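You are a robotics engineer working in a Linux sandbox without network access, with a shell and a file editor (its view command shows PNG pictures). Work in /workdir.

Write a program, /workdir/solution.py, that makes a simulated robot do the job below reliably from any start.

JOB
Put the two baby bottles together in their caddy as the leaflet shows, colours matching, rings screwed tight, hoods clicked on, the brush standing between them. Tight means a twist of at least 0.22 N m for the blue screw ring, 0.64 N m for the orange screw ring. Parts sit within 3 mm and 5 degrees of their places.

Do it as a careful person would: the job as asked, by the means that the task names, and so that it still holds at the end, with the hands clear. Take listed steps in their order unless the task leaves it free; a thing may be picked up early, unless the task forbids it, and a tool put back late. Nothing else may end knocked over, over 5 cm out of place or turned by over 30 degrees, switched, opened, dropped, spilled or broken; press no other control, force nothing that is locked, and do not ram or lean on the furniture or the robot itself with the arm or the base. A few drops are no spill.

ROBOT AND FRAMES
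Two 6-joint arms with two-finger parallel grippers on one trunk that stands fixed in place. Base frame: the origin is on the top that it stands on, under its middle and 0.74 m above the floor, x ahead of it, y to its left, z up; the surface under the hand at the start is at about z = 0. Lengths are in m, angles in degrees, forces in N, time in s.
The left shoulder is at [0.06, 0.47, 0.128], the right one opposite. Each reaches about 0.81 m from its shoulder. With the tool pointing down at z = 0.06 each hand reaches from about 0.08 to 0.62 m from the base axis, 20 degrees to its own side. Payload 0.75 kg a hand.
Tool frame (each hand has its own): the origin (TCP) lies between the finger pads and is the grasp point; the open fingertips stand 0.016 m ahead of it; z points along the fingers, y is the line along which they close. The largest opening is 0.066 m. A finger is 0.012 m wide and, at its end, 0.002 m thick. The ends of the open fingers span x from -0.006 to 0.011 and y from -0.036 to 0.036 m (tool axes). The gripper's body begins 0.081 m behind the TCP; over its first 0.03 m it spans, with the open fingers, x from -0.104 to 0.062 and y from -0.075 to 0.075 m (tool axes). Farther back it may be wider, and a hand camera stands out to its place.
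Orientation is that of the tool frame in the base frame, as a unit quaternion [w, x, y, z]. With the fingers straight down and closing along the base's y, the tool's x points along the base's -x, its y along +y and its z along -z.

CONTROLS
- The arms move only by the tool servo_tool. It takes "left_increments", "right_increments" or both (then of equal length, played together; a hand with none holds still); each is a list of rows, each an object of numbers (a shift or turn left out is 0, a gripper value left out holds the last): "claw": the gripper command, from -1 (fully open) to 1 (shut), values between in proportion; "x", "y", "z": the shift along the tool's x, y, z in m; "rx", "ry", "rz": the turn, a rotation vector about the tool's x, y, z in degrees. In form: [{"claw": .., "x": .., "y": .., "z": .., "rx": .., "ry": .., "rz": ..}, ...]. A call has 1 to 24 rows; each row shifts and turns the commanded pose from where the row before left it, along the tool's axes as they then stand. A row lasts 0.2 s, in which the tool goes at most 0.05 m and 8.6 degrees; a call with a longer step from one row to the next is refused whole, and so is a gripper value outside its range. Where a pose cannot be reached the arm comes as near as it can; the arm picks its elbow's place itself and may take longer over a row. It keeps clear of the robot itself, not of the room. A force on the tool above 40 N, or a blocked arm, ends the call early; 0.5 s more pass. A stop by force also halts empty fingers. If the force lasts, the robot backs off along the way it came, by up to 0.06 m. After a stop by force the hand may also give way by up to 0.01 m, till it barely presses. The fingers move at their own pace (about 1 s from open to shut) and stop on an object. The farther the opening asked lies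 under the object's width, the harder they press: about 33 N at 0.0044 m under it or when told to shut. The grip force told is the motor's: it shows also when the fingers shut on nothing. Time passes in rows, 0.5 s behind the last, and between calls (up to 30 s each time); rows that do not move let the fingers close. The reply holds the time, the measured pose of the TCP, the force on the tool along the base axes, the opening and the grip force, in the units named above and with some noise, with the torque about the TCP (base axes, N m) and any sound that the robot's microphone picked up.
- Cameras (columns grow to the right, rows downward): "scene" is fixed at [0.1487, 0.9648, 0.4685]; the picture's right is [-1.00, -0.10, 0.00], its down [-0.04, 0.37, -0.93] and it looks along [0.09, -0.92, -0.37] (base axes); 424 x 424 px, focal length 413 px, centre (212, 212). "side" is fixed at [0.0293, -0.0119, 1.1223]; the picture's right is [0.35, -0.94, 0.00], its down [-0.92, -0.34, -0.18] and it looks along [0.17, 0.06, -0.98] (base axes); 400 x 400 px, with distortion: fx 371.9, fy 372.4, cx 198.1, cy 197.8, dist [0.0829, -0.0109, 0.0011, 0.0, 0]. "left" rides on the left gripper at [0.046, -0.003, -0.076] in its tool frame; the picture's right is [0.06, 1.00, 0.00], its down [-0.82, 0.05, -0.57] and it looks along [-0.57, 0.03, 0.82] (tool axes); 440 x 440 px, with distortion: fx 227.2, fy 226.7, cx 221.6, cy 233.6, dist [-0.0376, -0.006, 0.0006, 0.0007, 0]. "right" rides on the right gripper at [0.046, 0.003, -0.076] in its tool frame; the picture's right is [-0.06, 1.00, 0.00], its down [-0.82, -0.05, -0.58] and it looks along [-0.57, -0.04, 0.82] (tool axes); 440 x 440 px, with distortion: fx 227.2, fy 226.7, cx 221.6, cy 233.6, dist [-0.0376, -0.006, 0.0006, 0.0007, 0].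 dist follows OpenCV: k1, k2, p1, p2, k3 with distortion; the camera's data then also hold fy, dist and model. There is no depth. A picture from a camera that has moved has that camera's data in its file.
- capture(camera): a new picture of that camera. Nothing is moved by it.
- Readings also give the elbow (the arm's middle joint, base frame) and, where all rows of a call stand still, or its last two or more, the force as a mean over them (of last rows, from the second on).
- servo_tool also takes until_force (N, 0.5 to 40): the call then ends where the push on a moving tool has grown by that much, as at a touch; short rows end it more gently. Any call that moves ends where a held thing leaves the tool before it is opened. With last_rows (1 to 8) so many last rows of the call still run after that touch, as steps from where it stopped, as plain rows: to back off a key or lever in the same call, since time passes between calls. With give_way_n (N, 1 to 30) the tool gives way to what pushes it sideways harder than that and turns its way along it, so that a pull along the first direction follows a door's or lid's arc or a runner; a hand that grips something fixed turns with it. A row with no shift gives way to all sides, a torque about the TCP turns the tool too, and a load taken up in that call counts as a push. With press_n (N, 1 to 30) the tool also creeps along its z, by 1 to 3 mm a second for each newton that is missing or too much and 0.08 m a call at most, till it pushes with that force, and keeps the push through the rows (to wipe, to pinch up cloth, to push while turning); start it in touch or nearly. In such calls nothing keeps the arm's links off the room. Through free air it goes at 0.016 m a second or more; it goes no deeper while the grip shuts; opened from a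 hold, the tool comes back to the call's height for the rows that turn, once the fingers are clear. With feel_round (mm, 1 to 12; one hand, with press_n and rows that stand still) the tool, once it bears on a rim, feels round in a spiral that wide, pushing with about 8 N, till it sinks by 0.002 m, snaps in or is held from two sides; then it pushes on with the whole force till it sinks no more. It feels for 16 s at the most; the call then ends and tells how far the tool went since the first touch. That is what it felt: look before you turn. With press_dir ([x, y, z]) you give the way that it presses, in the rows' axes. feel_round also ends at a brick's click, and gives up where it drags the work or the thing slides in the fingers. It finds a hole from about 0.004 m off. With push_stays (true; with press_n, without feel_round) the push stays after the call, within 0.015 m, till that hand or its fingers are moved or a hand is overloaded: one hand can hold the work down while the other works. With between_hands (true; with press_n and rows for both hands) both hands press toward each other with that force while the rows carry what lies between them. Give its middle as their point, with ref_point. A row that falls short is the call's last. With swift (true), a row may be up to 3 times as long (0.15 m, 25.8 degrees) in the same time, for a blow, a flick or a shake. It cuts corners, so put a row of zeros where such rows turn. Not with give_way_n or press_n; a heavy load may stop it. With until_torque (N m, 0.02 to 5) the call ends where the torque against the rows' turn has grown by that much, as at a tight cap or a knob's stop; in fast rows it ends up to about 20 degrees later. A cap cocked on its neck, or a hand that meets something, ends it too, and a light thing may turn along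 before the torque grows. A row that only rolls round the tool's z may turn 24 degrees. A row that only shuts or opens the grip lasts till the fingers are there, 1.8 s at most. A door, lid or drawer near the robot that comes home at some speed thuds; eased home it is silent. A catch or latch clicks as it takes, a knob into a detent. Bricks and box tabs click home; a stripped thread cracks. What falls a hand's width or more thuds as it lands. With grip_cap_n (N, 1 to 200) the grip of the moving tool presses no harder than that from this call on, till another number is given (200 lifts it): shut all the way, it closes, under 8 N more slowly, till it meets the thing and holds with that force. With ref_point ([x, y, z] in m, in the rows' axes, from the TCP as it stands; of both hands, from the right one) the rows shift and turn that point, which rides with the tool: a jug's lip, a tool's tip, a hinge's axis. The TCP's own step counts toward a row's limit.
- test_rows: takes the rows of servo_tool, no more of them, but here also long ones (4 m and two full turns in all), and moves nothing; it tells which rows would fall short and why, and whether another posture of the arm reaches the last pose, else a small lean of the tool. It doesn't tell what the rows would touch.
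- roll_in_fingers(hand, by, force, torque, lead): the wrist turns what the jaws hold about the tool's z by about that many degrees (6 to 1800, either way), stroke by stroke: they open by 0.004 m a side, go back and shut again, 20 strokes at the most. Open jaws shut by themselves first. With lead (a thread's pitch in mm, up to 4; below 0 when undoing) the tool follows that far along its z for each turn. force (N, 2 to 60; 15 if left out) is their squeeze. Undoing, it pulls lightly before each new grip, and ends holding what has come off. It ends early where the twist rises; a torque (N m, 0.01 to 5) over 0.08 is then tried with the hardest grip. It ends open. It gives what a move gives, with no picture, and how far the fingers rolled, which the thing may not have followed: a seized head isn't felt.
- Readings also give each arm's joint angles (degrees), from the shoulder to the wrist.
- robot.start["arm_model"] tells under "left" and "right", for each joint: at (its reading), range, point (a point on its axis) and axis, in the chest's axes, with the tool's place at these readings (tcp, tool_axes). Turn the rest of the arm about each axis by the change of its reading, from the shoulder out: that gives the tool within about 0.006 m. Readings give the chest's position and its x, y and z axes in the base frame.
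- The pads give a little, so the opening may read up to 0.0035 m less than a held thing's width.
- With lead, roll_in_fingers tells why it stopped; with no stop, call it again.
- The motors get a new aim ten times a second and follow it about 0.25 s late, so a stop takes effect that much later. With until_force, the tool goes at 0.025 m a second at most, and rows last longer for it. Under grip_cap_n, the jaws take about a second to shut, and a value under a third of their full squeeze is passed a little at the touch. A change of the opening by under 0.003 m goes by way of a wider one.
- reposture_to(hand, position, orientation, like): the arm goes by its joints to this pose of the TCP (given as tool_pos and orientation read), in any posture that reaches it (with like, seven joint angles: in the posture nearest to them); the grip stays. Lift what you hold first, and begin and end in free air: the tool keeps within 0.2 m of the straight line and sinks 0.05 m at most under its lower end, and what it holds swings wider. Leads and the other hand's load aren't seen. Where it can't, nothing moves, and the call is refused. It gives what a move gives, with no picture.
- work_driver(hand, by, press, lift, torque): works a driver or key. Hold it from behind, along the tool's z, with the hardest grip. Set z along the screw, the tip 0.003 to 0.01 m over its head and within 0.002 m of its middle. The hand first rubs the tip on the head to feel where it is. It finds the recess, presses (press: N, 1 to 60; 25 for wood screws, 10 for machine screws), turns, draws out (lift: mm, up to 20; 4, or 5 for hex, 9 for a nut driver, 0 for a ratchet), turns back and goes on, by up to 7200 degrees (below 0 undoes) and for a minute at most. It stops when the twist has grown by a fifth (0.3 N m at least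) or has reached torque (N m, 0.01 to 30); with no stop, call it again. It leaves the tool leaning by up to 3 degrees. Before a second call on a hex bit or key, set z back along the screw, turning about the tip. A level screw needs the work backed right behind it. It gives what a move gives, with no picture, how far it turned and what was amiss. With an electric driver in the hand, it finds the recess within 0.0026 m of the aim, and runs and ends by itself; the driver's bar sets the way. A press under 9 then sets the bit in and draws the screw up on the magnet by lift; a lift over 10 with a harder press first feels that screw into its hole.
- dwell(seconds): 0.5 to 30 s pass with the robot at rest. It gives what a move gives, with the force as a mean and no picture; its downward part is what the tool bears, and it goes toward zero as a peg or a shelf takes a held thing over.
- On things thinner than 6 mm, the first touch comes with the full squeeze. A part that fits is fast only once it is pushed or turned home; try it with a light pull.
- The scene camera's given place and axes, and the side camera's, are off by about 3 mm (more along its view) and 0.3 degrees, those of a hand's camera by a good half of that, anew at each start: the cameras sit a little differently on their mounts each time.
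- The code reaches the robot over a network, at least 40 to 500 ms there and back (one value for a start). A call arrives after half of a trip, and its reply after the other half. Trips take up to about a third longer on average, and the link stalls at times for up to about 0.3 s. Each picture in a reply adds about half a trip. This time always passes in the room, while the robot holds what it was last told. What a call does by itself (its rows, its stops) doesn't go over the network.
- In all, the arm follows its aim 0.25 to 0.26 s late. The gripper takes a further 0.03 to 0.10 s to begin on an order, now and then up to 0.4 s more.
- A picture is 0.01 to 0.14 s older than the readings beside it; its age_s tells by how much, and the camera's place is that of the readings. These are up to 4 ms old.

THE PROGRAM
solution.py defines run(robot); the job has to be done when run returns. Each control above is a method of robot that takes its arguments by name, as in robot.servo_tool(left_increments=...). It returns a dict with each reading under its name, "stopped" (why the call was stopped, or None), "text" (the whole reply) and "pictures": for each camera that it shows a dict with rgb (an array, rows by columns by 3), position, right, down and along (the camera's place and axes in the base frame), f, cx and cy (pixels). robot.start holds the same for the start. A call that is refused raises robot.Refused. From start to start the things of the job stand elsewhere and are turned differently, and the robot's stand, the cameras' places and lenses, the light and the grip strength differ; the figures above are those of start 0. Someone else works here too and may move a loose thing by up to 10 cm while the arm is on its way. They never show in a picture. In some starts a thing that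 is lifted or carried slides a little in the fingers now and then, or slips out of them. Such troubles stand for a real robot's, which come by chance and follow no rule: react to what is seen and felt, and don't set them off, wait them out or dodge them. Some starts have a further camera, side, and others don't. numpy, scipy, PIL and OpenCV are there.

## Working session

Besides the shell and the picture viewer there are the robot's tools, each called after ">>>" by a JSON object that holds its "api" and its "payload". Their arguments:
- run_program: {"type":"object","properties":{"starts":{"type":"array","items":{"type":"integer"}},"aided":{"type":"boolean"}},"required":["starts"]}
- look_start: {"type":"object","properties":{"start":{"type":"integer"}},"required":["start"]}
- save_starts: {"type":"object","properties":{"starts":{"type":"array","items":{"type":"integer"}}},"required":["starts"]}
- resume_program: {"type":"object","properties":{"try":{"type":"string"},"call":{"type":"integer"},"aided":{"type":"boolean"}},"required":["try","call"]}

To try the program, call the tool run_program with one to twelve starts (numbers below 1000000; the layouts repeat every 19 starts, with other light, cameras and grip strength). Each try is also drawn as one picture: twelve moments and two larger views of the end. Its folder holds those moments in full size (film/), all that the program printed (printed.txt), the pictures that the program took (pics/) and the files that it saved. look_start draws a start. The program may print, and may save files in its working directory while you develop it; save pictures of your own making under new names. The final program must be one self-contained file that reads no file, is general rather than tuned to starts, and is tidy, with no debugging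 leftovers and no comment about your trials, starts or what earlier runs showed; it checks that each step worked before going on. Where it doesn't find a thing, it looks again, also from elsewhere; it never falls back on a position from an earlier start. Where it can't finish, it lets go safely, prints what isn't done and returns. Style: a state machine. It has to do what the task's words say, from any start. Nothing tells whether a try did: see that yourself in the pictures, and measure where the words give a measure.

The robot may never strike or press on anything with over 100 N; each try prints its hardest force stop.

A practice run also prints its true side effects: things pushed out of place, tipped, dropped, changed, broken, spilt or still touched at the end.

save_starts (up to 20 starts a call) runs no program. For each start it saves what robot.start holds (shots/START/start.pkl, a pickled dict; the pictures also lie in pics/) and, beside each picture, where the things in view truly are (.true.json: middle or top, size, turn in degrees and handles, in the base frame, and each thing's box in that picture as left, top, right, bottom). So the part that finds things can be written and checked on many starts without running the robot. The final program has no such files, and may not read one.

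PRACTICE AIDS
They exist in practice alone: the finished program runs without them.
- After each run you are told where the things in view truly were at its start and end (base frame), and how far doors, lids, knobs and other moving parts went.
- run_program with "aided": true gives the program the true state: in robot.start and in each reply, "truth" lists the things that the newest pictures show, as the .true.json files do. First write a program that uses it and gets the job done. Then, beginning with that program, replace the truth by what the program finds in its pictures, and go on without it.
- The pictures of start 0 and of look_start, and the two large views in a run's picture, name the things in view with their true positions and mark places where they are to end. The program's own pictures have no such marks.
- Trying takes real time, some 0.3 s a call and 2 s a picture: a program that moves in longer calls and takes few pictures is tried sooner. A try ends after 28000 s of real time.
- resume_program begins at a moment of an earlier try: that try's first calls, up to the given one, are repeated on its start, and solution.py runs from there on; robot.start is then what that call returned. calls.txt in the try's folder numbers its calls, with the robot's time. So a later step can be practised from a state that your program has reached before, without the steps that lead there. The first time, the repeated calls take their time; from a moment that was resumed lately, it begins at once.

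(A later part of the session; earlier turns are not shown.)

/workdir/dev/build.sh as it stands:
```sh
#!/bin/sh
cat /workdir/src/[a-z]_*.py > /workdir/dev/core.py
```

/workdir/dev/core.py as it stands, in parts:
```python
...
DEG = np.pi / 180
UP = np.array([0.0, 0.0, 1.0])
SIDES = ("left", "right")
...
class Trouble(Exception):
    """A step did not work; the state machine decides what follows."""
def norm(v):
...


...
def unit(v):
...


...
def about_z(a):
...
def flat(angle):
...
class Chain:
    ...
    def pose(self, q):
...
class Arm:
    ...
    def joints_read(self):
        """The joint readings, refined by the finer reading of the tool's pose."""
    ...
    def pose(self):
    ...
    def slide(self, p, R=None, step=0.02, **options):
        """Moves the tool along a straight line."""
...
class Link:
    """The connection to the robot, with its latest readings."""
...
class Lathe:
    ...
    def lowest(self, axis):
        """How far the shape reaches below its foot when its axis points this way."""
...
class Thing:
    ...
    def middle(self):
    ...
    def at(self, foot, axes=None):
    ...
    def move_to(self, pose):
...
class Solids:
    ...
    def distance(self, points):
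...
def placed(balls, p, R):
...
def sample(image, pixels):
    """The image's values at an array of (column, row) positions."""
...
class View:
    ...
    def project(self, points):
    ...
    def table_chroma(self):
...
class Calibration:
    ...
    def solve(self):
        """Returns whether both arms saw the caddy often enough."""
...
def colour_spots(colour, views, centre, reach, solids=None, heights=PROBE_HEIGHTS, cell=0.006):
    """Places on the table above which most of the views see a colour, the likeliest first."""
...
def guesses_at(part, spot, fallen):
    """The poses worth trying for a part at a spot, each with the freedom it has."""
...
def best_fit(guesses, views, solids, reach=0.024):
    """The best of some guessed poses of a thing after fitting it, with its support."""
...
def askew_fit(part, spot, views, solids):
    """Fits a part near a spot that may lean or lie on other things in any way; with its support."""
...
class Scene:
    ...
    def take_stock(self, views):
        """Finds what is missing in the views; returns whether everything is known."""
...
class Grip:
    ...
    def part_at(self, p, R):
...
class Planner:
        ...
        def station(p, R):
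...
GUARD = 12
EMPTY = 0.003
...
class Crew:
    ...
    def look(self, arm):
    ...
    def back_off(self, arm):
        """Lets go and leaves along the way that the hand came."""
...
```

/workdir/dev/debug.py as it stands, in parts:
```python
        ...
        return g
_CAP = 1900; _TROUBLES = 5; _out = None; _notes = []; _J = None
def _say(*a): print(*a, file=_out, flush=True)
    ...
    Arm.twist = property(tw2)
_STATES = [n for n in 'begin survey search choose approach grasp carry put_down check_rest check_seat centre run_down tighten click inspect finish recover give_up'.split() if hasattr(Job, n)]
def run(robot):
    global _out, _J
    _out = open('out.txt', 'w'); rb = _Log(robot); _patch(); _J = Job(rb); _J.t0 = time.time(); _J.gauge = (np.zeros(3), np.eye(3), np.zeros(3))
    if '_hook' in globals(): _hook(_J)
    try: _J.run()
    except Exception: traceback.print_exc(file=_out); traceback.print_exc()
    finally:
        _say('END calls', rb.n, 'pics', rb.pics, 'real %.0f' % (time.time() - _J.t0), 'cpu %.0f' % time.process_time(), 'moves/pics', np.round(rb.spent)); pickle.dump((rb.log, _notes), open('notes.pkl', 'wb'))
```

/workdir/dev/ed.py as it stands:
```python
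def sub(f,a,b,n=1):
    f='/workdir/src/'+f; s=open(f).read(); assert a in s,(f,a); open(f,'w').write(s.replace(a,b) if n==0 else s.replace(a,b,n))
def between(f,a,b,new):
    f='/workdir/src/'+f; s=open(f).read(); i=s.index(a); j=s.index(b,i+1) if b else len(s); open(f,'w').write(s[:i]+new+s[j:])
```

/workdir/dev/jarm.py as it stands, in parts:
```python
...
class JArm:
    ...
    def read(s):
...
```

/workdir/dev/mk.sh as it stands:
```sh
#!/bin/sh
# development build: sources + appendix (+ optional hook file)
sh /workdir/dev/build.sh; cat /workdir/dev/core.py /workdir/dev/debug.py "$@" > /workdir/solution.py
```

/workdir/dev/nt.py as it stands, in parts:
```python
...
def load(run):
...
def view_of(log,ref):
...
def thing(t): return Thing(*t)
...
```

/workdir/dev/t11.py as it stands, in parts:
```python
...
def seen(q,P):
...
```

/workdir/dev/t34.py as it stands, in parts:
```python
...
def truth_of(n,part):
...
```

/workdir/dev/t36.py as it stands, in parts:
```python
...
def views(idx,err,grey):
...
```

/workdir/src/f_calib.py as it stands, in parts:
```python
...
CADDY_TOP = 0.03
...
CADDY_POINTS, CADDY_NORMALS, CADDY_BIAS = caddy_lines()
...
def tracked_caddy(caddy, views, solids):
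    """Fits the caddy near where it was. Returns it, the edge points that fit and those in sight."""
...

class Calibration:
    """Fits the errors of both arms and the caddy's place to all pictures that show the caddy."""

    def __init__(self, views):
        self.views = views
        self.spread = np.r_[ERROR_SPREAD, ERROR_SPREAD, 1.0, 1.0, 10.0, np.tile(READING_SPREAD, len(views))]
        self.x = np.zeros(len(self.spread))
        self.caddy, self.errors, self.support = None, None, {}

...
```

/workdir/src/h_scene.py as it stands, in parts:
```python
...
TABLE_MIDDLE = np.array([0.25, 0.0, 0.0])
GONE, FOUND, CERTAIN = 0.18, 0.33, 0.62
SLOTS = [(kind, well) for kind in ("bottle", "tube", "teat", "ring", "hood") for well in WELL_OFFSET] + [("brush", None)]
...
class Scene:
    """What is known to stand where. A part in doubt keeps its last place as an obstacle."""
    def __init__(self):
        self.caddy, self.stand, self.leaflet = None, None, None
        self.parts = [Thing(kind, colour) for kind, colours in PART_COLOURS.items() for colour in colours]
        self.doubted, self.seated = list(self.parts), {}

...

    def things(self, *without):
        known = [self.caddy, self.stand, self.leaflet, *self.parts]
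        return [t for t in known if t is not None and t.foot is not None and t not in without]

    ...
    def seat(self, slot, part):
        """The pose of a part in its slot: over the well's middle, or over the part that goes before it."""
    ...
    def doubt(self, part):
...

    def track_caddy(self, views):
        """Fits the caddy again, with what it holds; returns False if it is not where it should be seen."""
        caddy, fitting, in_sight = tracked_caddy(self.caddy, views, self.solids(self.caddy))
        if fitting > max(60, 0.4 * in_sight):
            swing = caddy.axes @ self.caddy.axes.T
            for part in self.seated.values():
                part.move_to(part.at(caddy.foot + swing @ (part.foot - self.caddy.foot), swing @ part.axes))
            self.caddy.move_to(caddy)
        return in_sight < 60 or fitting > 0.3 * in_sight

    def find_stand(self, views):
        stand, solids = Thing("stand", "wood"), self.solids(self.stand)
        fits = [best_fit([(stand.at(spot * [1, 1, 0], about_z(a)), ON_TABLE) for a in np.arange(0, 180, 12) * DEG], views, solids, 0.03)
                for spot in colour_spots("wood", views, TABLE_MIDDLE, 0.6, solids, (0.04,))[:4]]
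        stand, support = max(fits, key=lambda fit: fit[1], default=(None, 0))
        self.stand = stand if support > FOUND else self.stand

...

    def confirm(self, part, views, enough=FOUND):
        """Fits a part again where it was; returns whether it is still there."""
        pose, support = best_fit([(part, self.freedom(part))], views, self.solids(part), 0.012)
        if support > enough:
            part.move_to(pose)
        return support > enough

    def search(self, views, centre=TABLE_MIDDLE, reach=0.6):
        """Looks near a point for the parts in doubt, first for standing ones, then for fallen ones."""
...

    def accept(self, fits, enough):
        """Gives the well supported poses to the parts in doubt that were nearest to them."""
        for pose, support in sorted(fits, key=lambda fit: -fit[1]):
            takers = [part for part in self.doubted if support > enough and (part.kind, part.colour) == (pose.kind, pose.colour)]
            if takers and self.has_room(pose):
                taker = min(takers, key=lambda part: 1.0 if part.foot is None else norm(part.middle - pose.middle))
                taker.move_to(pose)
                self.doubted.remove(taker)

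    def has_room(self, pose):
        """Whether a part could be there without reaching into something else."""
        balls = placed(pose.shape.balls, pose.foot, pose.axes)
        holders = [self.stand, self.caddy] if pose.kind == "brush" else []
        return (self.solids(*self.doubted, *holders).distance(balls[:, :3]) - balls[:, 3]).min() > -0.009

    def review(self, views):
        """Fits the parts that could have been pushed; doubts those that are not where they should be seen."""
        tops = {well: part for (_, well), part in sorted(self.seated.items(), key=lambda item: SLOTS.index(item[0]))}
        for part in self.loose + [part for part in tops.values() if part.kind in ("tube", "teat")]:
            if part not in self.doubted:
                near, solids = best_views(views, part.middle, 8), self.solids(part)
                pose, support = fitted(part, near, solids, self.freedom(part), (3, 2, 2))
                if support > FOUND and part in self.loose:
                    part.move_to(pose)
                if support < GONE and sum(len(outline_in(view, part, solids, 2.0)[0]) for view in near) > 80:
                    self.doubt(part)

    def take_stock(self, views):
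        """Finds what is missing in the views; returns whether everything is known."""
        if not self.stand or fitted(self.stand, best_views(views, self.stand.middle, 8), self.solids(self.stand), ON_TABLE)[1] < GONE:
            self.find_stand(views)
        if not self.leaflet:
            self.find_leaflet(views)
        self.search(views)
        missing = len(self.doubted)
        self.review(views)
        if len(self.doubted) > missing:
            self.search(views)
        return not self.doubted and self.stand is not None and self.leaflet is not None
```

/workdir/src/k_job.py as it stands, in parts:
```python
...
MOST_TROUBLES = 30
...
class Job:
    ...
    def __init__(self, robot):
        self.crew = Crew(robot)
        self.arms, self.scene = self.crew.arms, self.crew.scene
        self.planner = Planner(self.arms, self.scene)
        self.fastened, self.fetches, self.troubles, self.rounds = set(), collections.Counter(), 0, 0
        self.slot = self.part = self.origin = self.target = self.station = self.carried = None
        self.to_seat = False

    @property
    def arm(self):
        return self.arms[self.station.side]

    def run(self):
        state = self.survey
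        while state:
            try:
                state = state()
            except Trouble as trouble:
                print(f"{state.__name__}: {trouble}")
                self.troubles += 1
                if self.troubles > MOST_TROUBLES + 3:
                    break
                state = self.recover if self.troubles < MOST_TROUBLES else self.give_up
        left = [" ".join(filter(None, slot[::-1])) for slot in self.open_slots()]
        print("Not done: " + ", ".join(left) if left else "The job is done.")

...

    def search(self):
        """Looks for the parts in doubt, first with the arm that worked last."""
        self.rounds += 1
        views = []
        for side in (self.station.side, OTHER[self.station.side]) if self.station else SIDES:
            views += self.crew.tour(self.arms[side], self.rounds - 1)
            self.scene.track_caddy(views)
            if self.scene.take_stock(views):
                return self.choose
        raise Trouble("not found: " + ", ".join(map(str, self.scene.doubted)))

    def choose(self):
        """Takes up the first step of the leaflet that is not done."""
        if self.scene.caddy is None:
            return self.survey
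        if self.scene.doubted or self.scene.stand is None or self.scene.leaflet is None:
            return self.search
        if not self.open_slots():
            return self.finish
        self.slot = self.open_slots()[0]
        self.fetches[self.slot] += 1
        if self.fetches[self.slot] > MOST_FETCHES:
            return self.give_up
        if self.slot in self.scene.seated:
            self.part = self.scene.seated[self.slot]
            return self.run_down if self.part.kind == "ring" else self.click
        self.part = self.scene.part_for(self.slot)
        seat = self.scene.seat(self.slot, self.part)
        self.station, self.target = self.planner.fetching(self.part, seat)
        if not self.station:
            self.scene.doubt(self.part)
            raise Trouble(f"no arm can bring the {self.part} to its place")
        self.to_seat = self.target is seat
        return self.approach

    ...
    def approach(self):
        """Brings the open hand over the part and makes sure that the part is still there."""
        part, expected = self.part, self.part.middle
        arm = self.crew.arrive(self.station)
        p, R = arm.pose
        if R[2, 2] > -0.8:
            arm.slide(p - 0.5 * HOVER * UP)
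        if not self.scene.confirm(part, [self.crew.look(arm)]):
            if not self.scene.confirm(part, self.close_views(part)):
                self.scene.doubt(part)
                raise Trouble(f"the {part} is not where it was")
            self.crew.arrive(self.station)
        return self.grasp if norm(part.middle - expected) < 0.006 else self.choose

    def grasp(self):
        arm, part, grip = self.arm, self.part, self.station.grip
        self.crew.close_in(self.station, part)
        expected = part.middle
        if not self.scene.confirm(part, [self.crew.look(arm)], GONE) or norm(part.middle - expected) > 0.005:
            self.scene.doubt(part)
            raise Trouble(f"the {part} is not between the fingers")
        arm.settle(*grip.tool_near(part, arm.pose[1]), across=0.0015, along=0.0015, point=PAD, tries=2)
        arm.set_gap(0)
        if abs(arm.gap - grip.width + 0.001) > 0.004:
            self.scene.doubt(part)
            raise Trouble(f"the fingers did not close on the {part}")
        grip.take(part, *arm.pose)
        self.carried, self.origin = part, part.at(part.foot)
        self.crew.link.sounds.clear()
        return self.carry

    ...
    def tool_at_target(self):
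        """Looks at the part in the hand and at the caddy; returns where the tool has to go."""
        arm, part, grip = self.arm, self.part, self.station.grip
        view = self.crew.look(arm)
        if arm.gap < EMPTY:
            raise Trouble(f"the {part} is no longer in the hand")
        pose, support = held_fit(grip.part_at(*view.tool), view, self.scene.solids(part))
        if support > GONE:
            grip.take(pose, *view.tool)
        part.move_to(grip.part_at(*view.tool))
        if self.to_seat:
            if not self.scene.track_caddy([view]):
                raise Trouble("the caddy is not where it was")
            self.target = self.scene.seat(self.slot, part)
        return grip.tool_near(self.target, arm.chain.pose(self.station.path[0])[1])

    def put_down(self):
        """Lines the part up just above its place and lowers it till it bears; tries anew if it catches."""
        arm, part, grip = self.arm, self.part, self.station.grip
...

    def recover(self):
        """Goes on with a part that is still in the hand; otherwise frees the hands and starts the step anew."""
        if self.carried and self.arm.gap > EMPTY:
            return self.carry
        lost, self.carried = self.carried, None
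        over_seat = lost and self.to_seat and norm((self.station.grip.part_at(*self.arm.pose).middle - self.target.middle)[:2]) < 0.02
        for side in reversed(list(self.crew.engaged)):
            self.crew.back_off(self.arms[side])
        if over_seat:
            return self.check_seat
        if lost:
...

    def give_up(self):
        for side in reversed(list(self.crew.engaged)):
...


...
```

```bash
cd /workdir/dev; export OMP_NUM_THREADS=1 OPENBLAS_NUM_THREADS=1; python3 - <<'E'
from ed import *
# --- caddy relocation
sub('f_calib.py','''class Calibration:''','''def sought_caddy(caddy, views, cell=0.002):
    """The likeliest place of a caddy that has been moved, by the edges of its white top."""
    grid = caddy.foot + np.moveaxis(np.mgrid[-0.25:0.25:cell, -0.25:0.25:cell, CADDY_TOP:1:1][..., 0], 0, -1)
    slopes = np.zeros((2, *grid.shape[:2]), np.float32)
    for view in views:
        pixels = view.project(grid)
        white = cv2.GaussianBlur(sample(view.white, pixels), (0, 0), 1.0)
        slopes += np.clip(np.gradient(white), -0.06, 0.06) * cv2.erode(sample(view.open, pixels), np.ones((5, 5)))
    best = 0.0, caddy
    for angle in np.arange(-45, 46, 2) * DEG:
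        axes, kernels = about_z(angle) @ caddy.axes, np.zeros((2, 125, 125), np.float32)
        rows, columns, _ = np.round(CADDY_POINTS @ axes.T / cell + 62).astype(int).T
        kernels[:, rows, columns] = -(CADDY_NORMALS @ axes.T).T[:2]
        score = sum(cv2.filter2D(slope, -1, kernel, borderType=cv2.BORDER_CONSTANT) for slope, kernel in zip(slopes, kernels))
        best = max(best, (score.max(), caddy.at(grid.reshape(-1, 3)[score.argmax()] * [1, 1, 0], axes)), key=lambda option: option[0])
    return best[1]


class Calibration:''')
between('h_scene.py','    def track_caddy(','    def find_stand','''    def track_caddy(self, views):
        """Fits the caddy again, with what it holds, and notes if it is not where it should be seen."""
        caddy, fitting, in_sight = tracked_caddy(self.caddy, views, self.solids(self.caddy))
        self.caddy_lost = in_sight >= 60 and fitting < 0.3 * in_sight
        if self.caddy_lost:
            caddy, fitting, in_sight = tracked_caddy(sought_caddy(self.caddy, views), views, self.solids(self.caddy, *self.seated.values()))
        if fitting > max(60, 0.4 * in_sight):
            swing, self.caddy_lost = caddy.axes @ self.caddy.axes.T, False
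            for part in self.seated.values():
                part.move_to(part.at(caddy.foot + swing @ (part.foot - self.caddy.foot), swing @ part.axes))
            self.caddy.move_to(caddy)

''')
sub('h_scene.py','self.doubted, self.seated = list(self.parts), {}','self.doubted, self.seated, self.caddy_lost = list(self.parts), {}, False')
sub('h_scene.py','''    def things(self''','''    @property
    def known(self):
        return not self.doubted and not self.caddy_lost and self.stand is not None and self.leaflet is not None

    def things(self''')
sub('h_scene.py','''        return not self.doubted and self.stand is not None and self.leaflet is not None
''','''        return self.known
''')
# --- confirm
sub('h_scene.py','''        if support > enough:
            part.move_to(pose)
''','''        if support > enough:
            ray = unit(pose.middle - views[0].eye)
            range_unsure = len(views) == 1 and abs(ray[2]) < 0.6
            part.move_to(pose.at(pose.foot - range_unsure * ray * (ray @ (pose.middle - part.middle))))
''')
between('h_scene.py','    def search(','    def accept','''    def search(self, views):
        """Looks for the parts in doubt: first for standing ones, then for fallen ones, last for those that lie askew."""
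        for colour in dict.fromkeys(part.colour for part in self.doubted):
            holder = self.stand if colour == "purple" else None
            spots, fits = colour_spots(colour, views, TABLE_MIDDLE, 0.6, self.solids(*self.doubted, holder))[:9], []
            for fallen, spot in itertools.product((False, True), spots):
                if self.solids(*self.doubted, holder).distance(spot[None])[0] > 0:
                    fits += [best_fit(guesses_at(part, spot, fallen), views, self.solids(*self.doubted)) for part in self.wanted(colour)]
                    self.accept(fits, CERTAIN)
            self.accept(fits, LIKELY)
            if self.wanted(colour):
                solids = self.solids(*self.doubted)
                for spot in colour_spots(colour, views, TABLE_MIDDLE, 0.45, solids, np.arange(0.015, 0.2, 0.025))[:5]:
                    askew = [askew_fit(part, spot, views, solids) for part in self.wanted(colour)]
                    fits += [(pose, support - (0.05 if self.leans(pose) else 0.15)) for pose, support in askew if pose]
            self.accept(fits, FOUND)

    def wanted(self, colour):
        """The parts of a colour that are in doubt, one of each kind."""
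        return list({part.kind: part for part in self.doubted if part.colour == colour}.values())

''')
between('h_scene.py','    def has_room(','    def review','''    def gap_around(self, pose, *without):
        balls = placed(pose.shape.balls, pose.foot, pose.axes)
        return (self.solids(*self.doubted, *without).distance(balls[:, :3]) - balls[:, 3]).min()

    def leans(self, pose):
        return self.gap_around(pose) < 0.006

    def has_room(self, pose):
        """Whether a part could be there without reaching into the table or into something solid."""
        hollow = [self.caddy, *self.seated.values()] if pose.middle[2] > CADDY_TOP else []
        hollow += [self.stand] * (pose.kind == "brush")
        copies = [part for part in self.seated.values() if part.colour == pose.colour and norm(part.middle - pose.middle) < 0.025]
        return pose.foot[2] - pose.shape.lowest(pose.axis) > -0.004 and not copies and self.gap_around(pose, *hollow) > -0.009

''')
sub('h_scene.py','GONE, FOUND, CERTAIN = 0.18, 0.33, 0.62','GONE, FOUND, LIKELY, CERTAIN = 0.18, 0.33, 0.48, 0.62')
# --- job
sub('k_job.py','if self.scene.doubted or self.scene.stand is None or self.scene.leaflet is None:','if not self.scene.known:')
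sub('k_job.py','''        raise Trouble("not found: " + ", ".join(map(str, self.scene.doubted)))''','''        raise Trouble("not found: " + (", ".join(map(str, self.scene.doubted)) or "the caddy, the stand or the leaflet"))''')
sub('k_job.py','''        if not self.scene.confirm(part, [self.crew.look(arm)], GONE) or norm(part.middle - expected) > 0.005:
            self.scene.doubt(part)
''','''        self.scene.confirm(part, [self.crew.look(arm)])
        if norm(part.middle - expected) > 0.005:
''')
sub('k_job.py','''            if not self.scene.track_caddy([view]):
                raise Trouble("the caddy is not where it was")
            self.target = self.scene.seat(self.slot, part)
''','''            self.scene.track_caddy([view])
            expected, self.target = self.target, self.scene.seat(self.slot, part)
            if self.scene.caddy_lost:
                self.target, self.to_seat = self.origin, False
            if norm(self.target.foot - expected.foot) > 0.01:
                raise Trouble("the caddy is not where it was")
''')
sub('h_scene.py','def confirm(self, part, views, enough=FOUND):','def confirm(self, part, views):')
sub('h_scene.py','''        if support > enough:
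            ray''','''        if support > FOUND:
            ray''')
sub('h_scene.py','''        return support > enough
''','''        return support > FOUND
''')
E
grep -n "enough" ../src/h_scene.py; sh build.sh; cat > t37.py <<'E'
from t34 import *
rng=np.random.default_rng(0)
for run in ['029_start%d'%k for k in (5,6,7,8,9,10,11)]:
    log,notes=load(run); out=[]
    for n in [n for n in notes if n['kind']=='held'][::2]:
        V=[view_of(log,r) for r in n['views']]; sc=Scene(); T=[thing(t) for t in n['things']]; cad=T[0]; true=cad.at(cad.foot); sc.caddy,sc.stand,sc.leaflet=T[:3]; sc.parts=T[3:]
        cad.move_to(cad.at(cad.foot+.09*flat(rng.uniform(0,7)),about_z(rng.uniform(-.4,.4))@cad.axes)); t=time.time(); sc.track_caddy(V)
        out.append('%s %.1f'%('L' if sc.caddy_lost else '',norm(cad.foot-true.foot)*1000))
    print(run,out,'%.1fs'%(time.time()-t))
E
python3 t37.py
```

```text
148:    def accept(self, fits, enough):
151:            takers = [part for part in self.doubted if support > enough and (part.kind, part.colour) == (pose.kind, pose.colour)]
029_start5 [' 0.7', ' 0.2', ' 0.4', ' 0.1', ' 0.5', ' 0.1', ' 0.7'] 0.7s
029_start6 [' 0.3', ' 0.4', ' 90.0', 'L 90.0', ' 90.0', ' 0.4', ' 0.5', ' 0.2', ' 0.3'] 0.7s
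029_start7 [' 0.2', ' 0.3', ' 0.2', ' 90.0', ' 0.3', ' 0.1', ' 0.2'] 0.6s
029_start8 [' 0.4', ' 0.3', ' 0.2', 'L 90.0', ' 0.4', ' 0.3', ' 0.8'] 0.7s
029_start9 [' 0.2', ' 0.2', ' 0.3', ' 1.1', ' 0.4', ' 0.7', ' 0.3'] 0.7s
029_start10 [' 0.8', ' 0.5', ' 0.2', ' 0.3', ' 0.6', ' 0.1', ' 0.4'] 0.8s
029_start11 [' 0.2', ' 0.4', ' 0.6', ' 90.0', ' 0.5', ' 0.4', ' 0.4'] 0.8s
```

```bash
cd /workdir/dev; export OMP_NUM_THREADS=1 OPENBLAS_NUM_THREADS=1; python3 - <<'E'
from ed import *
between('k_job.py','    def run(self):','        left = [','''    def run(self):
        state = self.survey
        while state and self.troubles < MOST_TROUBLES + 6:
            try:
                state = state()
            except Trouble as trouble:
                print(f"{state.__name__}: {trouble}")
                self.troubles += 1
                state = self.recover
''')
sub('k_job.py','''        if self.scene.caddy is None:
            return self.survey
''','''        if self.troubles >= MOST_TROUBLES:
            return self.finish
        if self.scene.caddy is None:
            return self.survey
''')
sub('k_job.py','''            return self.give_up
        if self.slot in''','''            return self.finish
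        if self.slot in''')
sub('k_job.py','''        self.carried, self.origin = part, part.at(part.foot)
''','''        self.carried, self.origin, self.patience = part, part.at(part.foot), 2
''')
sub('k_job.py','''        self.to_seat = False

''','''        self.to_seat, self.patience = False, 0

''')
between('k_job.py','    def recover(','        lost, self.carried','''    def recover(self):
        """Goes on with a part that is still in the hand, or puts it back; otherwise frees the hands and starts the step anew."""
        if self.carried and self.arm.gap > EMPTY:
            self.patience -= 1
            if self.patience < 0 or self.troubles >= MOST_TROUBLES:
                self.target, self.to_seat = self.origin, False
            return self.carry if self.patience > -3 else self.let_go
''')
between('k_job.py','    def give_up(','\n\ndef run(','''    def let_go(self):
        """Lowers a part that cannot be placed till it bears on something, and releases it there."""
        arm, part = self.arm, self.carried
        self.carried, self.crew.engaged[arm.side] = None, self.station
        self.scene.doubt(part)
        pose = self.station.grip.part_at(*arm.pose)
        arm.slide(arm.pose[0] - UP * (pose.foot[2] - pose.shape.lowest(pose.axis)), step=0.005, until_force=GUARD)
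        part.move_to(self.station.grip.part_at(*arm.pose))
        self.crew.back_off(arm)
        return self.choose
''')
s=open('debug.py').read().replace('recover give_up','recover let_go').replace('_CAP = 1900; _TROUBLES = 5','_CAP = 3000; _TROUBLES = 7'); open('debug.py','w').write(s)
E
sh mk.sh;  (timeout 400 python3 t31.py 8 3 > /tmp/a.txt 2>&1 &  timeout 400 python3 t31.py 16 2 >/tmp/b.txt 2>&1; wait); cat /tmp/a.txt /tmp/b.txt; cat > t38.py <<'E'
"""replays the first survey of runs and compares with truth"""
from t34 import *
class F: start=None
def raw_views(log,idx):
    out=[]; F.start=log[0][2]; k=Link(F)
    for i,(nm,a,r) in enumerate(log):
        if 'left_tool_pos' in r: k.state=r
        if i in idx: s=a['camera']; out.append(view_of(log,(i,s,k.arms[s].joints_read(),k.arms[s].gap,np.zeros(17),np.zeros(2))))
    return out
def surveyed(log):
    caps=[i for i,l in enumerate(log) if l[0]=='capture'][:16]; V=raw_views(log,caps)
    for sd in SIDES:
        g=np.median(np.vstack([v.table_chroma() for v in V if v.side==sd]),0)
        for v in V:
            if v.side==sd: v.grey=g
    c=Calibration(V); ok=c.solve(); sc=Scene(); sc.caddy=c.caddy; t=time.time(); k=sc.take_stock(V); return sc,c,V,ok and k,time.time()-t,[t for i in caps for t in log[i][2].get('truth',[])]
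if __name__=='__main__':
  for run in sys.argv[1:]:
    log,notes=load(run); sc,c,V,ok,dt,T=surveyed(log); n=dict(truth=T,gauge=notes[0]['gauge'])
    print(run,ok,'%.0fs'%dt,[round(norm(p.middle-truth_of(n,p))*1000) if p.foot is not None else None for p in sc.parts])
E
(python3 t38.py 029_start4 029_start6 029_start8 > /tmp/a.txt 2>&1 & python3 t38.py 029_start7 029_start9 028_start14 >/tmp/b.txt 2>&1; wait); tail -n 5 /tmp/a.txt /tmp/b.txt
```

```text
8 ok 486 2336 65
3 ok 457 2283 131
16 ok 458 2376 65
2 ok 470 2402 129
==> /tmp/a.txt <==
029_start4 True 21s [1, 1, 1, 1, 2, 1, 2, 1, 2, 0, 1]
029_start6 True 21s [2, 0, 1, 1, 1, 2, 1, 1, 2, 1, 1]
029_start8 True 20s [2, 2, 3, 2, 2, 3, 2, 1, 3, 1, 1]

==> /tmp/b.txt <==
029_start7 True 22s [1, 1, 1, 1, 1, 1, 1, 1, 1, 1, 1]
029_start9 True 26s [2, 2, 3, 2, 2, 2, 2, 2, 3, 2, 1]
028_start14 True 15s [1, 1, 0, 1, 1, 1, 1, 1, 1, 1, 1]
```

>>> {"api": "run_program", "payload": {"starts": [4,12,13,14,15,16,17,18], "aided": true}}

```text
start 4: the program ran to its end; ended at 842 s after 467 calls; force stops 0; side effects: none; picture: runs/030_start4/film.png
truly, at the start (base frame, m): bottle caddy middle [0.285, 0.024, 0.015], turned -93.0 degrees; blue feeding bottle middle [0.299, 0.198, 0.059], turned -102.0 degrees; green vent tube middle [0.463, -0.106, 0.038], turned -1.0 degrees; bottle teat middle [0.037, 0.219, 0.022], turned -26.0 degrees; orange feeding bottle middle [0.386, -0.073, 0.059], turned -89.0 degrees; green vent tube middle [0.197, 0.199, 0.038], turned 178.0 degrees; bottle teat middle [0.355, -0.256, 0.022], turned -4.0 degrees; teat brush middle [0.44, 0.107, 0.082], turned -93.0 degrees; blue screw ring middle [0.268, 0.338, 0.014], turned -58.0 degrees; blue bottle hood middle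 [0.414, 0.251, 0.025], turned 97.0 degrees; orange screw ring middle [0.2, -0.188, 0.014], turned 125.0 degrees; orange bottle hood middle [0.308, -0.134, 0.025], turned 87.0 degrees; drip stand middle [0.44, 0.107, 0.035], turned -93.0 degrees; leaflet middle [0.614, 0.054, 0.133], turned -86.0 degrees
truly, at the end (base frame, m): bottle caddy middle [0.285, 0.026, 0.015], turned -93.0 degrees; blue feeding bottle middle [0.29, 0.094, 0.067], turned 108.0 degrees; green vent tube middle [0.282, -0.041, 0.102], turned -73.0 degrees; bottle teat middle [0.291, 0.093, 0.157], turned -121.0 degrees; orange feeding bottle middle [0.282, -0.041, 0.067], turned -156.0 degrees; green vent tube middle [0.291, 0.093, 0.102], turned 43.0 degrees; bottle teat middle [0.281, -0.041, 0.157], turned -74.0 degrees; teat brush middle [0.286, 0.026, 0.084], turned 102.0 degrees; blue screw ring middle [0.29, 0.094, 0.129], turned -20.0 degrees; blue bottle hood middle [0.29, 0.094, 0.16], turned 57.0 degrees; orange screw ring middle [0.282, -0.041, 0.129], turned -173.0 degrees; orange bottle hood middle [0.282, -0.041, 0.16], turned 72.0 degrees
The job is done.

start 12: the program ran to its end; ended at 868 s after 489 calls; force stops 0; side effects: none; picture: runs/030_start12/film.png
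truly, at the start (base frame, m): bottle caddy middle [0.29, 0.03, 0.015], turned -101.0 degrees; blue feeding bottle middle [0.427, 0.146, 0.059], turned -104.0 degrees; green vent tube middle [0.309, -0.204, 0.038], turned -13.0 degrees; bottle teat middle [0.113, 0.144, 0.022], turned -93.0 degrees; orange feeding bottle middle [0.408, -0.18, 0.059], turned -128.0 degrees; green vent tube middle [0.441, 0.051, 0.014], turned -166.0 degrees; bottle teat middle [0.322, -0.286, 0.022], turned -174.0 degrees; teat brush middle [0.427, -0.018, 0.082], turned -74.0 degrees; blue screw ring middle [0.257, 0.221, 0.014], turned 14.0 degrees; blue bottle hood middle [0.283, 0.321, 0.025], turned -37.0 degrees; orange screw ring middle [0.156, -0.214, 0.014], turned 98.0 degrees; orange bottle hood middle [0.246, -0.299, 0.025], turned 102.0 degrees; drip stand middle [0.427, -0.018, 0.035], turned -74.0 degrees; leaflet middle [0.611, 0.002, 0.133], turned -89.0 degrees
truly, at the end (base frame, m): bottle caddy middle [0.289, 0.03, 0.015], turned -101.0 degrees; blue feeding bottle middle [0.301, 0.098, 0.067], turned 30.0 degrees; green vent tube middle [0.276, -0.035, 0.102], turned -83.0 degrees; bottle teat middle [0.302, 0.098, 0.157], turned 71.0 degrees; orange feeding bottle middle [0.277, -0.036, 0.067], turned 173.0 degrees; green vent tube middle [0.302, 0.098, 0.102], turned 78.0 degrees; bottle teat middle [0.276, -0.035, 0.157], turned 111.0 degrees; teat brush middle [0.29, 0.03, 0.084], turned 167.0 degrees; blue screw ring middle [0.301, 0.098, 0.129], turned -2.0 degrees; blue bottle hood middle [0.301, 0.098, 0.16], turned -53.0 degrees; orange screw ring middle [0.277, -0.036, 0.129], turned 173.0 degrees; orange bottle hood middle [0.277, -0.036,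 0.16], turned 46.0 degrees
The job is done.

start 13: the program ran to its end; ended at 521 s after 292 calls; force stops 0; side effects: none; picture: runs/030_start13/film.png
truly, at the start (base frame, m): bottle caddy middle [0.185, 0.028, 0.015], turned -91.0 degrees; blue feeding bottle middle [0.335, 0.236, 0.059], turned 74.0 degrees; green vent tube middle [0.347, 0.346, 0.038], turned 140.0 degrees; bottle teat middle [0.138, 0.199, 0.022], turned -152.0 degrees; orange feeding bottle middle [0.297, -0.119, 0.059], turned -119.0 degrees; green vent tube middle [0.073, -0.091, 0.038], turned 180.0 degrees; bottle teat middle [0.184, -0.355, 0.022], turned -5.0 degrees; teat brush middle [0.317, 0.089, 0.082], turned -95.0 degrees; blue screw ring middle [0.058, 0.231, 0.014], turned -79.0 degrees; blue bottle hood middle [0.243, 0.382, 0.025], turned 96.0 degrees; orange screw ring middle [0.128, -0.204, 0.014], turned -154.0 degrees; orange bottle hood middle [0.291, -0.25, 0.025], turned 61.0 degrees; leaflet middle [0.499, -0.041, 0.133], turned -100.0 degrees; drip stand middle [0.317, 0.089, 0.035], turned -95.0 degrees
truly, at the end (base frame, m): bottle caddy middle [0.185, 0.028, 0.015], turned -91.0 degrees; blue feeding bottle middle [0.185, 0.095, 0.067], turned 48.0 degrees; green vent tube middle [0.185, 0.095, 0.102], turned 104.0 degrees; bottle teat middle [0.184, 0.095, 0.157], turned -156.0 degrees; orange feeding bottle middle [0.185, -0.04, 0.067], turned -106.0 degrees; green vent tube middle [0.185, -0.04, 0.102], turned 164.0 degrees; bottle teat middle [0.187, -0.434, 0.022], turned 1.0 degrees; teat brush middle [0.317, 0.089, 0.082], turned -95.0 degrees; blue screw ring middle [0.058, 0.231, 0.014], turned -79.0 degrees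; blue bottle hood middle [0.243, 0.382, 0.025], turned 96.0 degrees; orange screw ring middle [0.128, -0.204, 0.014], turned -154.0 degrees; orange bottle hood middle [0.291, -0.25, 0.025], turned 61.0 degrees; mug middle [0.54, -0.5, 0.048], turned -82.0 degrees
check_seat: the cream teat does not sit in its place
put_down: the cream teat does not go down to its place
approach: the cream teat is not where it was
grasp: right arm: out of reach
grasp: right arm: out of reach
grasp: right arm: out of reach
grasp: right arm: out of reach
grasp: right arm: out of reach
Traceback (most recent call last):
  File "solution.py", line 2127, in run
    try: _J.run()
         ~~~~~~^^
  File "solution.py", line 1718, in run
    state = state()
  File "solution.py", line 2099, in g
    if time.time() - s.t0 > _CAP or s.troubles > _TROUBLES: raise RuntimeError('development cap')
                                                            ^^^^^^^^^^^^^^^^^^^^^^^^^^^^^^^^^^^^^
RuntimeError: development cap

start 14: the program ran to its end; ended at 797 s after 428 calls; force stops 0; side effects: none; picture: runs/030_start14/film.png
truly, at the start (base frame, m): bottle caddy middle [0.223, -0.056, 0.015], turned -86.0 degrees; blue feeding bottle middle [0.372, 0.142, 0.059], turned -71.0 degrees; green vent tube middle [0.358, -0.092, 0.05], turned 154.0 degrees; bottle teat middle [0.17, 0.135, 0.022], turned -66.0 degrees; orange feeding bottle middle [0.426, -0.239, 0.059], turned -24.0 degrees; green vent tube middle [0.257, 0.15, 0.038], turned 70.0 degrees; bottle teat middle [0.112, -0.046, 0.022], turned -5.0 degrees; teat brush middle [0.359, -0.007, 0.082], turned -69.0 degrees; blue screw ring middle [0.171, 0.223, 0.014], turned 81.0 degrees; blue bottle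 hood middle [0.262, 0.246, 0.025], turned 55.0 degrees; orange screw ring middle [0.325, -0.257, 0.014], turned 122.0 degrees; orange bottle hood middle [0.339, -0.378, 0.025], turned 46.0 degrees; drip stand middle [0.359, -0.007, 0.035], turned -69.0 degrees; leaflet middle [0.584, -0.036, 0.133], turned -91.0 degrees
truly, at the end (base frame, m): bottle caddy middle [0.223, -0.056, 0.015], turned -86.0 degrees; blue feeding bottle middle [0.217, 0.012, 0.067], turned -172.0 degrees; green vent tube middle [0.228, -0.123, 0.102], turned 81.0 degrees; bottle teat middle [0.216, 0.012, 0.157], turned -123.0 degrees; orange feeding bottle middle [0.227, -0.124, 0.067], turned -82.0 degrees; green vent tube middle [0.217, 0.012, 0.102], turned -17.0 degrees; bottle teat middle [0.228, -0.123, 0.157], turned -108.0 degrees; teat brush middle [0.223, -0.056, 0.084], turned 111.0 degrees; blue screw ring middle [0.217, 0.012, 0.128], turned -153.0 degrees; blue bottle hood middle [0.217, 0.012, 0.16], turned 81.0 degrees; orange screw ring middle [0.227, -0.124, 0.129], turned -113.0 degrees; orange bottle hood middle [0.227, -0.124, 0.16], turned 82.0 degrees; mug middle [0.59, -0.6, 0.048], turned -82.0 degrees
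The job is done.

start 15: the program ran to its end; ended at 864 s after 463 calls; force stops 0; side effects: none; picture: runs/030_start15/film.png
truly, at the start (base frame, m): bottle caddy middle [0.277, -0.043, 0.015], turned -89.0 degrees; blue feeding bottle middle [0.354, 0.122, 0.059], turned -72.0 degrees; green vent tube middle [0.435, 0.029, 0.038], turned 6.0 degrees; bottle teat middle [0.11, 0.146, 0.022], turned -9.0 degrees; orange feeding bottle middle [0.333, -0.253, 0.059], turned -74.0 degrees; green vent tube middle [0.224, -0.232, 0.038], turned 22.0 degrees; bottle teat middle [0.082, -0.064, 0.022], turned -140.0 degrees; teat brush middle [0.405, -0.027, 0.082], turned -62.0 degrees; blue screw ring middle [0.271, 0.261, 0.014], turned 113.0 degrees; blue bottle hood middle [0.451, 0.162, 0.025], turned 123.0 degrees; orange screw ring middle [0.127, -0.282, 0.014], turned 179.0 degrees; orange bottle hood middle [0.26, -0.357, 0.025], turned 96.0 degrees; drip stand middle [0.405, -0.027, 0.035], turned -62.0 degrees; leaflet middle [0.632, -0.106, 0.133], turned -89.0 degrees
truly, at the end (base frame, m): bottle caddy middle [0.277, -0.044, 0.015], turned -90.0 degrees; blue feeding bottle middle [0.277, 0.024, 0.067], turned -166.0 degrees; green vent tube middle [0.277, 0.024, 0.102], turned -94.0 degrees; bottle teat middle [0.277, 0.023, 0.157], turned 44.0 degrees; orange feeding bottle middle [0.279, -0.112, 0.067], turned -140.0 degrees; green vent tube middle [0.279, -0.112, 0.102], turned -70.0 degrees; bottle teat middle [0.279, -0.112, 0.157], turned 90.0 degrees; teat brush middle [0.277, -0.044, 0.084], turned -62.0 degrees; blue screw ring middle [0.277, 0.024, 0.129], turned -154.0 degrees; blue bottle hood middle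 [0.277, 0.024, 0.16], turned 142.0 degrees; orange screw ring middle [0.279, -0.112, 0.129], turned -106.0 degrees; orange bottle hood middle [0.279, -0.112, 0.16], turned 115.0 degrees
carry: left arm: stopped in row 6 (left hand): the held thing left the tool
The job is done.

start 16: the program ran to its end; ended at 858 s after 454 calls; force stops 0; side effects: none; picture: runs/030_start16/film.png
truly, at the start (base frame, m): bottle caddy middle [0.285, -0.05, 0.015], turned -90.0 degrees; blue feeding bottle middle [0.353, 0.123, 0.059], turned -67.0 degrees; green vent tube middle [0.417, -0.093, 0.05], turned 52.0 degrees; bottle teat middle [0.128, -0.145, 0.022], turned 99.0 degrees; orange feeding bottle middle [0.38, -0.204, 0.059], turned -67.0 degrees; green vent tube middle [0.203, -0.04, 0.038], turned -108.0 degrees; bottle teat middle [0.177, -0.311, 0.022], turned 133.0 degrees; teat brush middle [0.427, -0.028, 0.082], turned -67.0 degrees; blue screw ring middle [0.186, 0.16, 0.014], turned 75.0 degrees; blue bottle hood middle [0.242, 0.261, 0.025], turned 74.0 degrees; orange screw ring middle [0.268, -0.274, 0.014], turned -90.0 degrees; orange bottle hood middle [0.306, -0.386, 0.025], turned 76.0 degrees; drip stand middle [0.427, -0.028, 0.035], turned -67.0 degrees; leaflet middle [0.612, 0.062, 0.133], turned -89.0 degrees
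truly, at the end (base frame, m): bottle caddy middle [0.285, -0.05, 0.015], turned -90.0 degrees; blue feeding bottle middle [0.286, 0.018, 0.067], turned -90.0 degrees; green vent tube middle [0.284, -0.119, 0.102], turned 28.0 degrees; bottle teat middle [0.286, 0.019, 0.157], turned -104.0 degrees; orange feeding bottle middle [0.284, -0.119, 0.067], turned -137.0 degrees; green vent tube middle [0.286, 0.018, 0.102], turned -142.0 degrees; bottle teat middle [0.284, -0.119, 0.157], turned 61.0 degrees; teat brush middle [0.285, -0.049, 0.084], turned -157.0 degrees; blue screw ring middle [0.286, 0.018, 0.129], turned 60.0 degrees; blue bottle hood middle [0.286, 0.018, 0.16], turned 137.0 degrees; orange screw ring middle [0.284, -0.119, 0.129], turned 20.0 degrees; orange bottle hood middle [0.284, -0.119, 0.16], turned 108.0 degrees
carry: right arm: stopped in row 6 (right hand): the held thing left the tool
The job is done.

start 17: the program ran to its end; ended at 857 s after 476 calls; force stops 0; side effects: none; picture: runs/030_start17/film.png
truly, at the start (base frame, m): bottle caddy middle [0.248, -0.013, 0.015], turned -95.0 degrees; blue feeding bottle middle [0.353, 0.142, 0.059], turned -90.0 degrees; green vent tube middle [0.452, 0.215, 0.038], turned 138.0 degrees; bottle teat middle [0.08, 0.146, 0.022], turned -143.0 degrees; orange feeding bottle middle [0.36, -0.196, 0.059], turned -97.0 degrees; green vent tube middle [0.468, 0.019, 0.038], turned 134.0 degrees; bottle teat middle [0.468, -0.071, 0.022], turned -106.0 degrees; teat brush middle [0.373, -0.021, 0.082], turned -91.0 degrees; blue screw ring middle [0.203, 0.279, 0.014], turned -128.0 degrees; blue bottle hood middle [0.339, 0.288, 0.025], turned 88.0 degrees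; orange screw ring middle [0.145, -0.168, 0.014], turned -66.0 degrees; orange bottle hood middle [0.394, -0.297, 0.025], turned 88.0 degrees; drip stand middle [0.373, -0.021, 0.035], turned -91.0 degrees; leaflet middle [0.618, -0.006, 0.133], turned -89.0 degrees
truly, at the end (base frame, m): bottle caddy middle [0.249, -0.013, 0.015], turned -95.0 degrees; blue feeding bottle middle [0.255, 0.055, 0.067], turned 174.0 degrees; green vent tube middle [0.255, 0.055, 0.102], turned 27.0 degrees; bottle teat middle [0.255, 0.054, 0.157], turned -179.0 degrees; orange feeding bottle middle [0.243, -0.081, 0.067], turned -155.0 degrees; green vent tube middle [0.243, -0.081, 0.102], turned 49.0 degrees; bottle teat middle [0.243, -0.081, 0.157], turned 166.0 degrees; teat brush middle [0.249, -0.013, 0.084], turned -102.0 degrees; blue screw ring middle [0.255, 0.055, 0.128], turned -27.0 degrees; blue bottle hood middle [0.255, 0.055, 0.16], turned 67.0 degrees; orange screw ring middle [0.243, -0.081, 0.129], turned 33.0 degrees; orange bottle hood middle [0.243, -0.081, 0.16], turned 107.0 degrees; mug middle [0.64, -0.55, 0.048], turned -82.0 degrees
carry: left arm: stopped in row 10 (left hand): the held thing left the tool
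The job is done.

start 18: the program ran to its end; ended at 1010 s after 569 calls; force stops 0; side effects: none; picture: runs/030_start18/film.png
truly, at the start (base frame, m): bottle caddy middle [0.17, -0.064, 0.015], turned -99.0 degrees; blue feeding bottle middle [0.315, 0.13, 0.059], turned -144.0 degrees; green vent tube middle [0.067, -0.147, 0.038], turned 117.0 degrees; bottle teat middle [0.199, 0.126, 0.022], turned -16.0 degrees; orange feeding bottle middle [0.319, -0.233, 0.059], turned 41.0 degrees; green vent tube middle [0.072, 0.131, 0.038], turned -8.0 degrees; bottle teat middle [0.008, -0.316, 0.022], turned -78.0 degrees; teat brush middle [0.292, -0.097, 0.082], turned -100.0 degrees; blue screw ring middle [0.135, 0.221, 0.014], turned 108.0 degrees; blue bottle hood middle [0.27, 0.255, 0.025], turned 78.0 degrees; orange screw ring middle [0.139, -0.242, 0.014], turned 112.0 degrees; orange bottle hood middle [0.29, -0.369, 0.025], turned 77.0 degrees; drip stand middle [0.292, -0.097, 0.035], turned -100.0 degrees; leaflet middle [0.529, -0.08, 0.133], turned -89.0 degrees
truly, at the end (base frame, m): bottle caddy middle [0.17, -0.063, 0.015], turned -100.0 degrees; blue feeding bottle middle [0.182, 0.004, 0.067], turned 115.0 degrees; green vent tube middle [0.159, -0.129, 0.102], turned 139.0 degrees; bottle teat middle [0.182, 0.004, 0.157], turned -85.0 degrees; orange feeding bottle middle [0.159, -0.13, 0.067], turned 106.0 degrees; green vent tube middle [0.182, 0.004, 0.102], turned -76.0 degrees; bottle teat middle [0.159, -0.129, 0.157], turned -68.0 degrees; teat brush middle [0.17, -0.063, 0.084], turned -160.0 degrees; blue screw ring middle [0.182, 0.004, 0.129], turned -125.0 degrees; blue bottle hood middle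 [0.182, 0.004, 0.16], turned 118.0 degrees; orange screw ring middle [0.159, -0.13, 0.129], turned -20.0 degrees; orange bottle hood middle [0.159, -0.13, 0.16], turned 100.0 degrees; mug middle [0.54, -0.6, 0.048], turned -82.0 degrees
The job is done.
```

```bash
cd /workdir/dev; python3 hist.py 030 | grep -v '^$' | cut -c1-130 | head -30; cd ../runs; for k in 4 12 14 15 16 17 18; do echo "== $k $(grep END 030_start$k/out.txt)"; awk '/^(run_down|tighten|click|choose)/{ if(last!="") printf "[%s n=%d] ", last, n; last=""; n=0; if($1!="choose") printf "%s ", substr($1,1,4)} /twist (left|right)/{n++; if(n==1)u=$3; last=sprintf("%.2f/%.2f", u-$3, $4)} /heard/{printf "%s ", $3} /STOP/{printf "S%s ", ($0~/torque/)?"t":($0~/left the/)?"LOST":"f"}' 030_start$k/out.txt; echo; done; awk '/plan cream teat/{f=1} f' 030_start13/out.txt | grep -v "caddy\|^recover\|^choose" | cut -c1-140 | head -48
```

```text
== 030_start12
== 030_start13
  call 233 pic 60 bottle teat [0.184, -0.355, 0.022] 0 -> [0.186, -0.405, 0.022] 0
  call 236 pic 61 bottle teat [0.186, -0.405, 0.022] 0 -> [0.187, -0.434, 0.022] 0
== 030_start14
== 030_start15
  call 366 pic 67 blue bottle hood [0.451, 0.162, 0.025] 0 -> [0.439, 0.173, 0.025] 0
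== 030_start16
  call 97 pic 31 green vent tube [0.203, -0.04, 0.038] 0 -> [0.228, 0.121, 0.014] 75
== 030_start17
  call 379 pic 67 blue bottle hood [0.339, 0.288, 0.025] 0 -> [0.31, 0.158, 0.025] 0
== 030_start18
== 030_start4
== 4 END calls 467 pics 84 real 1663 cpu 66 moves/pics [1429.  135.]
Sf run_ tigh [0.38/0.39 n=20] run_ tigh [0.76/0.74 n=5] snap clic snap clic 
== 12 END calls 489 pics 83 real 1794 cpu 60 moves/pics [1566.  137.]
Sf Sf Sf run_ tigh [0.29/0.37 n=41] run_ tigh [0.79/0.85 n=7] snap clic snap clic 
== 14 END calls 428 pics 85 real 1542 cpu 60 moves/pics [1328.  144.]
run_ tigh [0.42/0.41 n=8] Sf run_ tigh [0.74/0.80 n=6] snap clic snap clic 
== 15 END calls 463 pics 95 real 1678 cpu 71 moves/pics [1426.  160.]
Sf Sf run_ tigh [0.36/0.30 n=3] run_ tigh [0.76/0.85 n=9] SLOST snap clic snap clic Sf 
== 16 END calls 454 pics 92 real 1695 cpu 67 moves/pics [1445.  158.]
Sf SLOST run_ tigh [0.40/0.40 n=7] Sf run_ tigh [0.91/0.89 n=7] snap clic snap clic 
== 17 END calls 476 pics 94 real 1654 cpu 70 moves/pics [1398.  153.]
run_ tigh [0.40/0.44 n=8] run_ tigh [0.89/0.88 n=8] SLOST thud snap clic snap clic 
== 18 END calls 569 pics 84 real 2051 cpu 55 moves/pics [1823.  146.]
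Sf Sf Sf run_ tigh [0.32/0.40 n=5] Sf run_ tigh [0.89/1.02 n=72] snap clic snap clic 
  plan cream teat left tilt 0 cost 0.5 seat [138.3, 205.3, 22.8]
approach  [call 145 pic 41 t=280 real 497] ('teat', 'blue')
    confirm pic 42 sup 0.85 shift [4.0, 1.1, 1.1] err [3.2, 1.5, 1.9] tilt 0.0/0
grasp  [call 150 pic 42 t=293 real 517] ('teat', 'blue')
    confirm pic 43 sup 0.79 shift [0.7, -0.5, -0.5] err [3.9, 1.0, 1.4] tilt 0.6/0
    gap 0.0323 foot in tool [3.0, -0.0, 21.6]
carry  [call 155 pic 43 t=301 real 529] ('teat', 'blue')
put_down  [call 157 pic 43 t=306 real 537] ('teat', 'blue')
    held pic 44 sup 0.49 shift [-5.5, -1.1, 11.4] swing -2.1 gap 0.0323 err [-3.8, 2.4, -5.5] tilt 2.4/0
    held pic 45 sup 0.40 shift [-0.4, -0.9, 0.5] swing 0.2 gap 0.0323 err [-3.7, 2.6, -6.6] tilt 0.2/3
    lowered [0.0, -1.1, -11.4] left -1.9 foot off [0.4, -1.5, -1.9] F [0.  0.2 8.8]
check_seat  [call 165 pic 45 t=317 real 560] ('teat', 'blue')
    in_seat pic 47 sup 0.48 shift [9.7, -2.9, 3.1] err [-1.9, 0.2, 1.1] tilt 5.2/11
  TROUBLE the cream teat does not sit in its place
  plan cream teat left tilt 0 cost 0.1 seat [195.2, 98.1, 160.1]
approach  [call 170 pic 47 t=324 real 571] ('teat', 'blue')
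    confirm pic 48 sup 0.71 shift [-0.2, 0.2, 2.7] err [-2.1, 0.4, 3.8] tilt 6.6/11
grasp  [call 173 pic 48 t=328 real 577] ('teat', 'blue')
    confirm pic 49 sup 0.65 shift [2.1, 0.3, -0.7] err [0.0, 0.8, 3.1] tilt 9.6/11
    gap 0.0323 foot in tool [2.7, -0.0, 21.8]
carry  [call 178 pic 49 t=336 real 590] ('teat', 'blue')
put_down  [call 180 pic 49 t=339 real 597] ('teat', 'blue')
    held pic 50 sup 0.65 shift [-0.3, -1.5, -0.0] swing -0.4 gap 0.0322 err [-0.7, 1.3, 2.1] tilt 0.5/2
    held pic 51 sup 0.69 shift [0.5, -1.2, -0.3] swing -0.2 gap 0.0322 err [0.5, 1.7, 3.2] tilt 0.6/2
   STOP 186 stopped in row 5 (left hand): the force on the tool changed by as much as was asked; the commanded pose now li
    lowered [-0.1, -0.8, -7.3] left 3.1 foot off [0.3, -0.7, 3.1] F [ 0.3 -0.4 11.8]
    held pic 52 sup 0.69 shift [-0.2, -1.3, -0.4] swing -0.3 gap 0.0322 err [0.3, 1.3, 2.6] tilt 0.3/2
   STOP 195 stopped in row 5 (left hand): the force on the tool changed by as much as was asked; the commanded pose now li
    lowered [0.6, -2.0, -7.6] left 3.5 foot off [0.7, -2.0, 3.5] F [-0.9  1.3 -0.8]
    held pic 53 sup 0.69 shift [0.2, -1.5, 0.2] swing -0.1 gap 0.0322 err [0.7, 1.7, 2.6] tilt 0.3/2
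   STOP 200 stopped in row 5 (left hand): the force on the tool changed by as much as was asked; the commanded pose now li
    lowered [0.2, -1.3, -7.0] left 3.4 foot off [0.3, -1.3, 3.4] F [-0.1 -0.4 12.2]
    held pic 54 sup 0.72 shift [0.2, -1.4, 0.0] swing -0.0 gap 0.0322 err [0.4, 1.1, 3.4] tilt 0.2/3
   STOP 204 stopped in row 5 (left hand): the force on the tool changed by as much as was asked; the commanded pose now li
    lowered [0.3, -1.9, -7.1] left 3.3 foot off [0.4, -2.1, 3.2] F [ 0.2 -0.4 13.1]
  TROUBLE the cream teat does not go down to its place
carry  [call 205 pic 54 t=373 real 669] ('teat', 'blue')
put_down  [call 208 pic 54 t=377 real 677] ('teat', 'blue')
    held pic 55 sup 0.63 shift [-0.3, -1.5, -0.1] swing 0.0 gap 0.0322 err [-1.0, 1.0, 2.6] tilt 0.3/2
    held pic 56 sup 0.70 shift [-0.1, -1.3, 0.1] swing -0.1 gap 0.0322 err [0.1, 1.8, 2.4] tilt 0.7/2
    lowered [0.7, -2.6, -8.4] left 3.2 foot off [0.6, -3.5, 3.1] F [ 0.2 -0.2 11.9]
    held pic 57 sup 0.69 shift [0.3, -1.2, 0.2] swing -0.1 gap 0.0322 err [0.2, 1.5, 2.5] tilt 0.2/2
    lowered [0.8, -2.3, -7.5] left 2.9 foot off [0.7, -2.1, 2.9] F [ 0.5 -1.2 12.1]
check_seat  [call 224 pic 57 t=399 real 723] ('teat', 'blue')
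    in_seat pic 59 sup 0.74 shift [-0.5, 0.1, 1.8] err [-0.5, -0.2, 1.8] tilt 0.7/0
    seated off [-0.5, -0.1, 0.0] err [-0.5, -0.3, 0.0] tilt 0.0/0
  plan cream teat right tilt 0 cost 0.8 seat [187.4, -348.9, 22.6]
approach  [call 229 pic 59 t=405 real 733] ('teat', 'orange')
```

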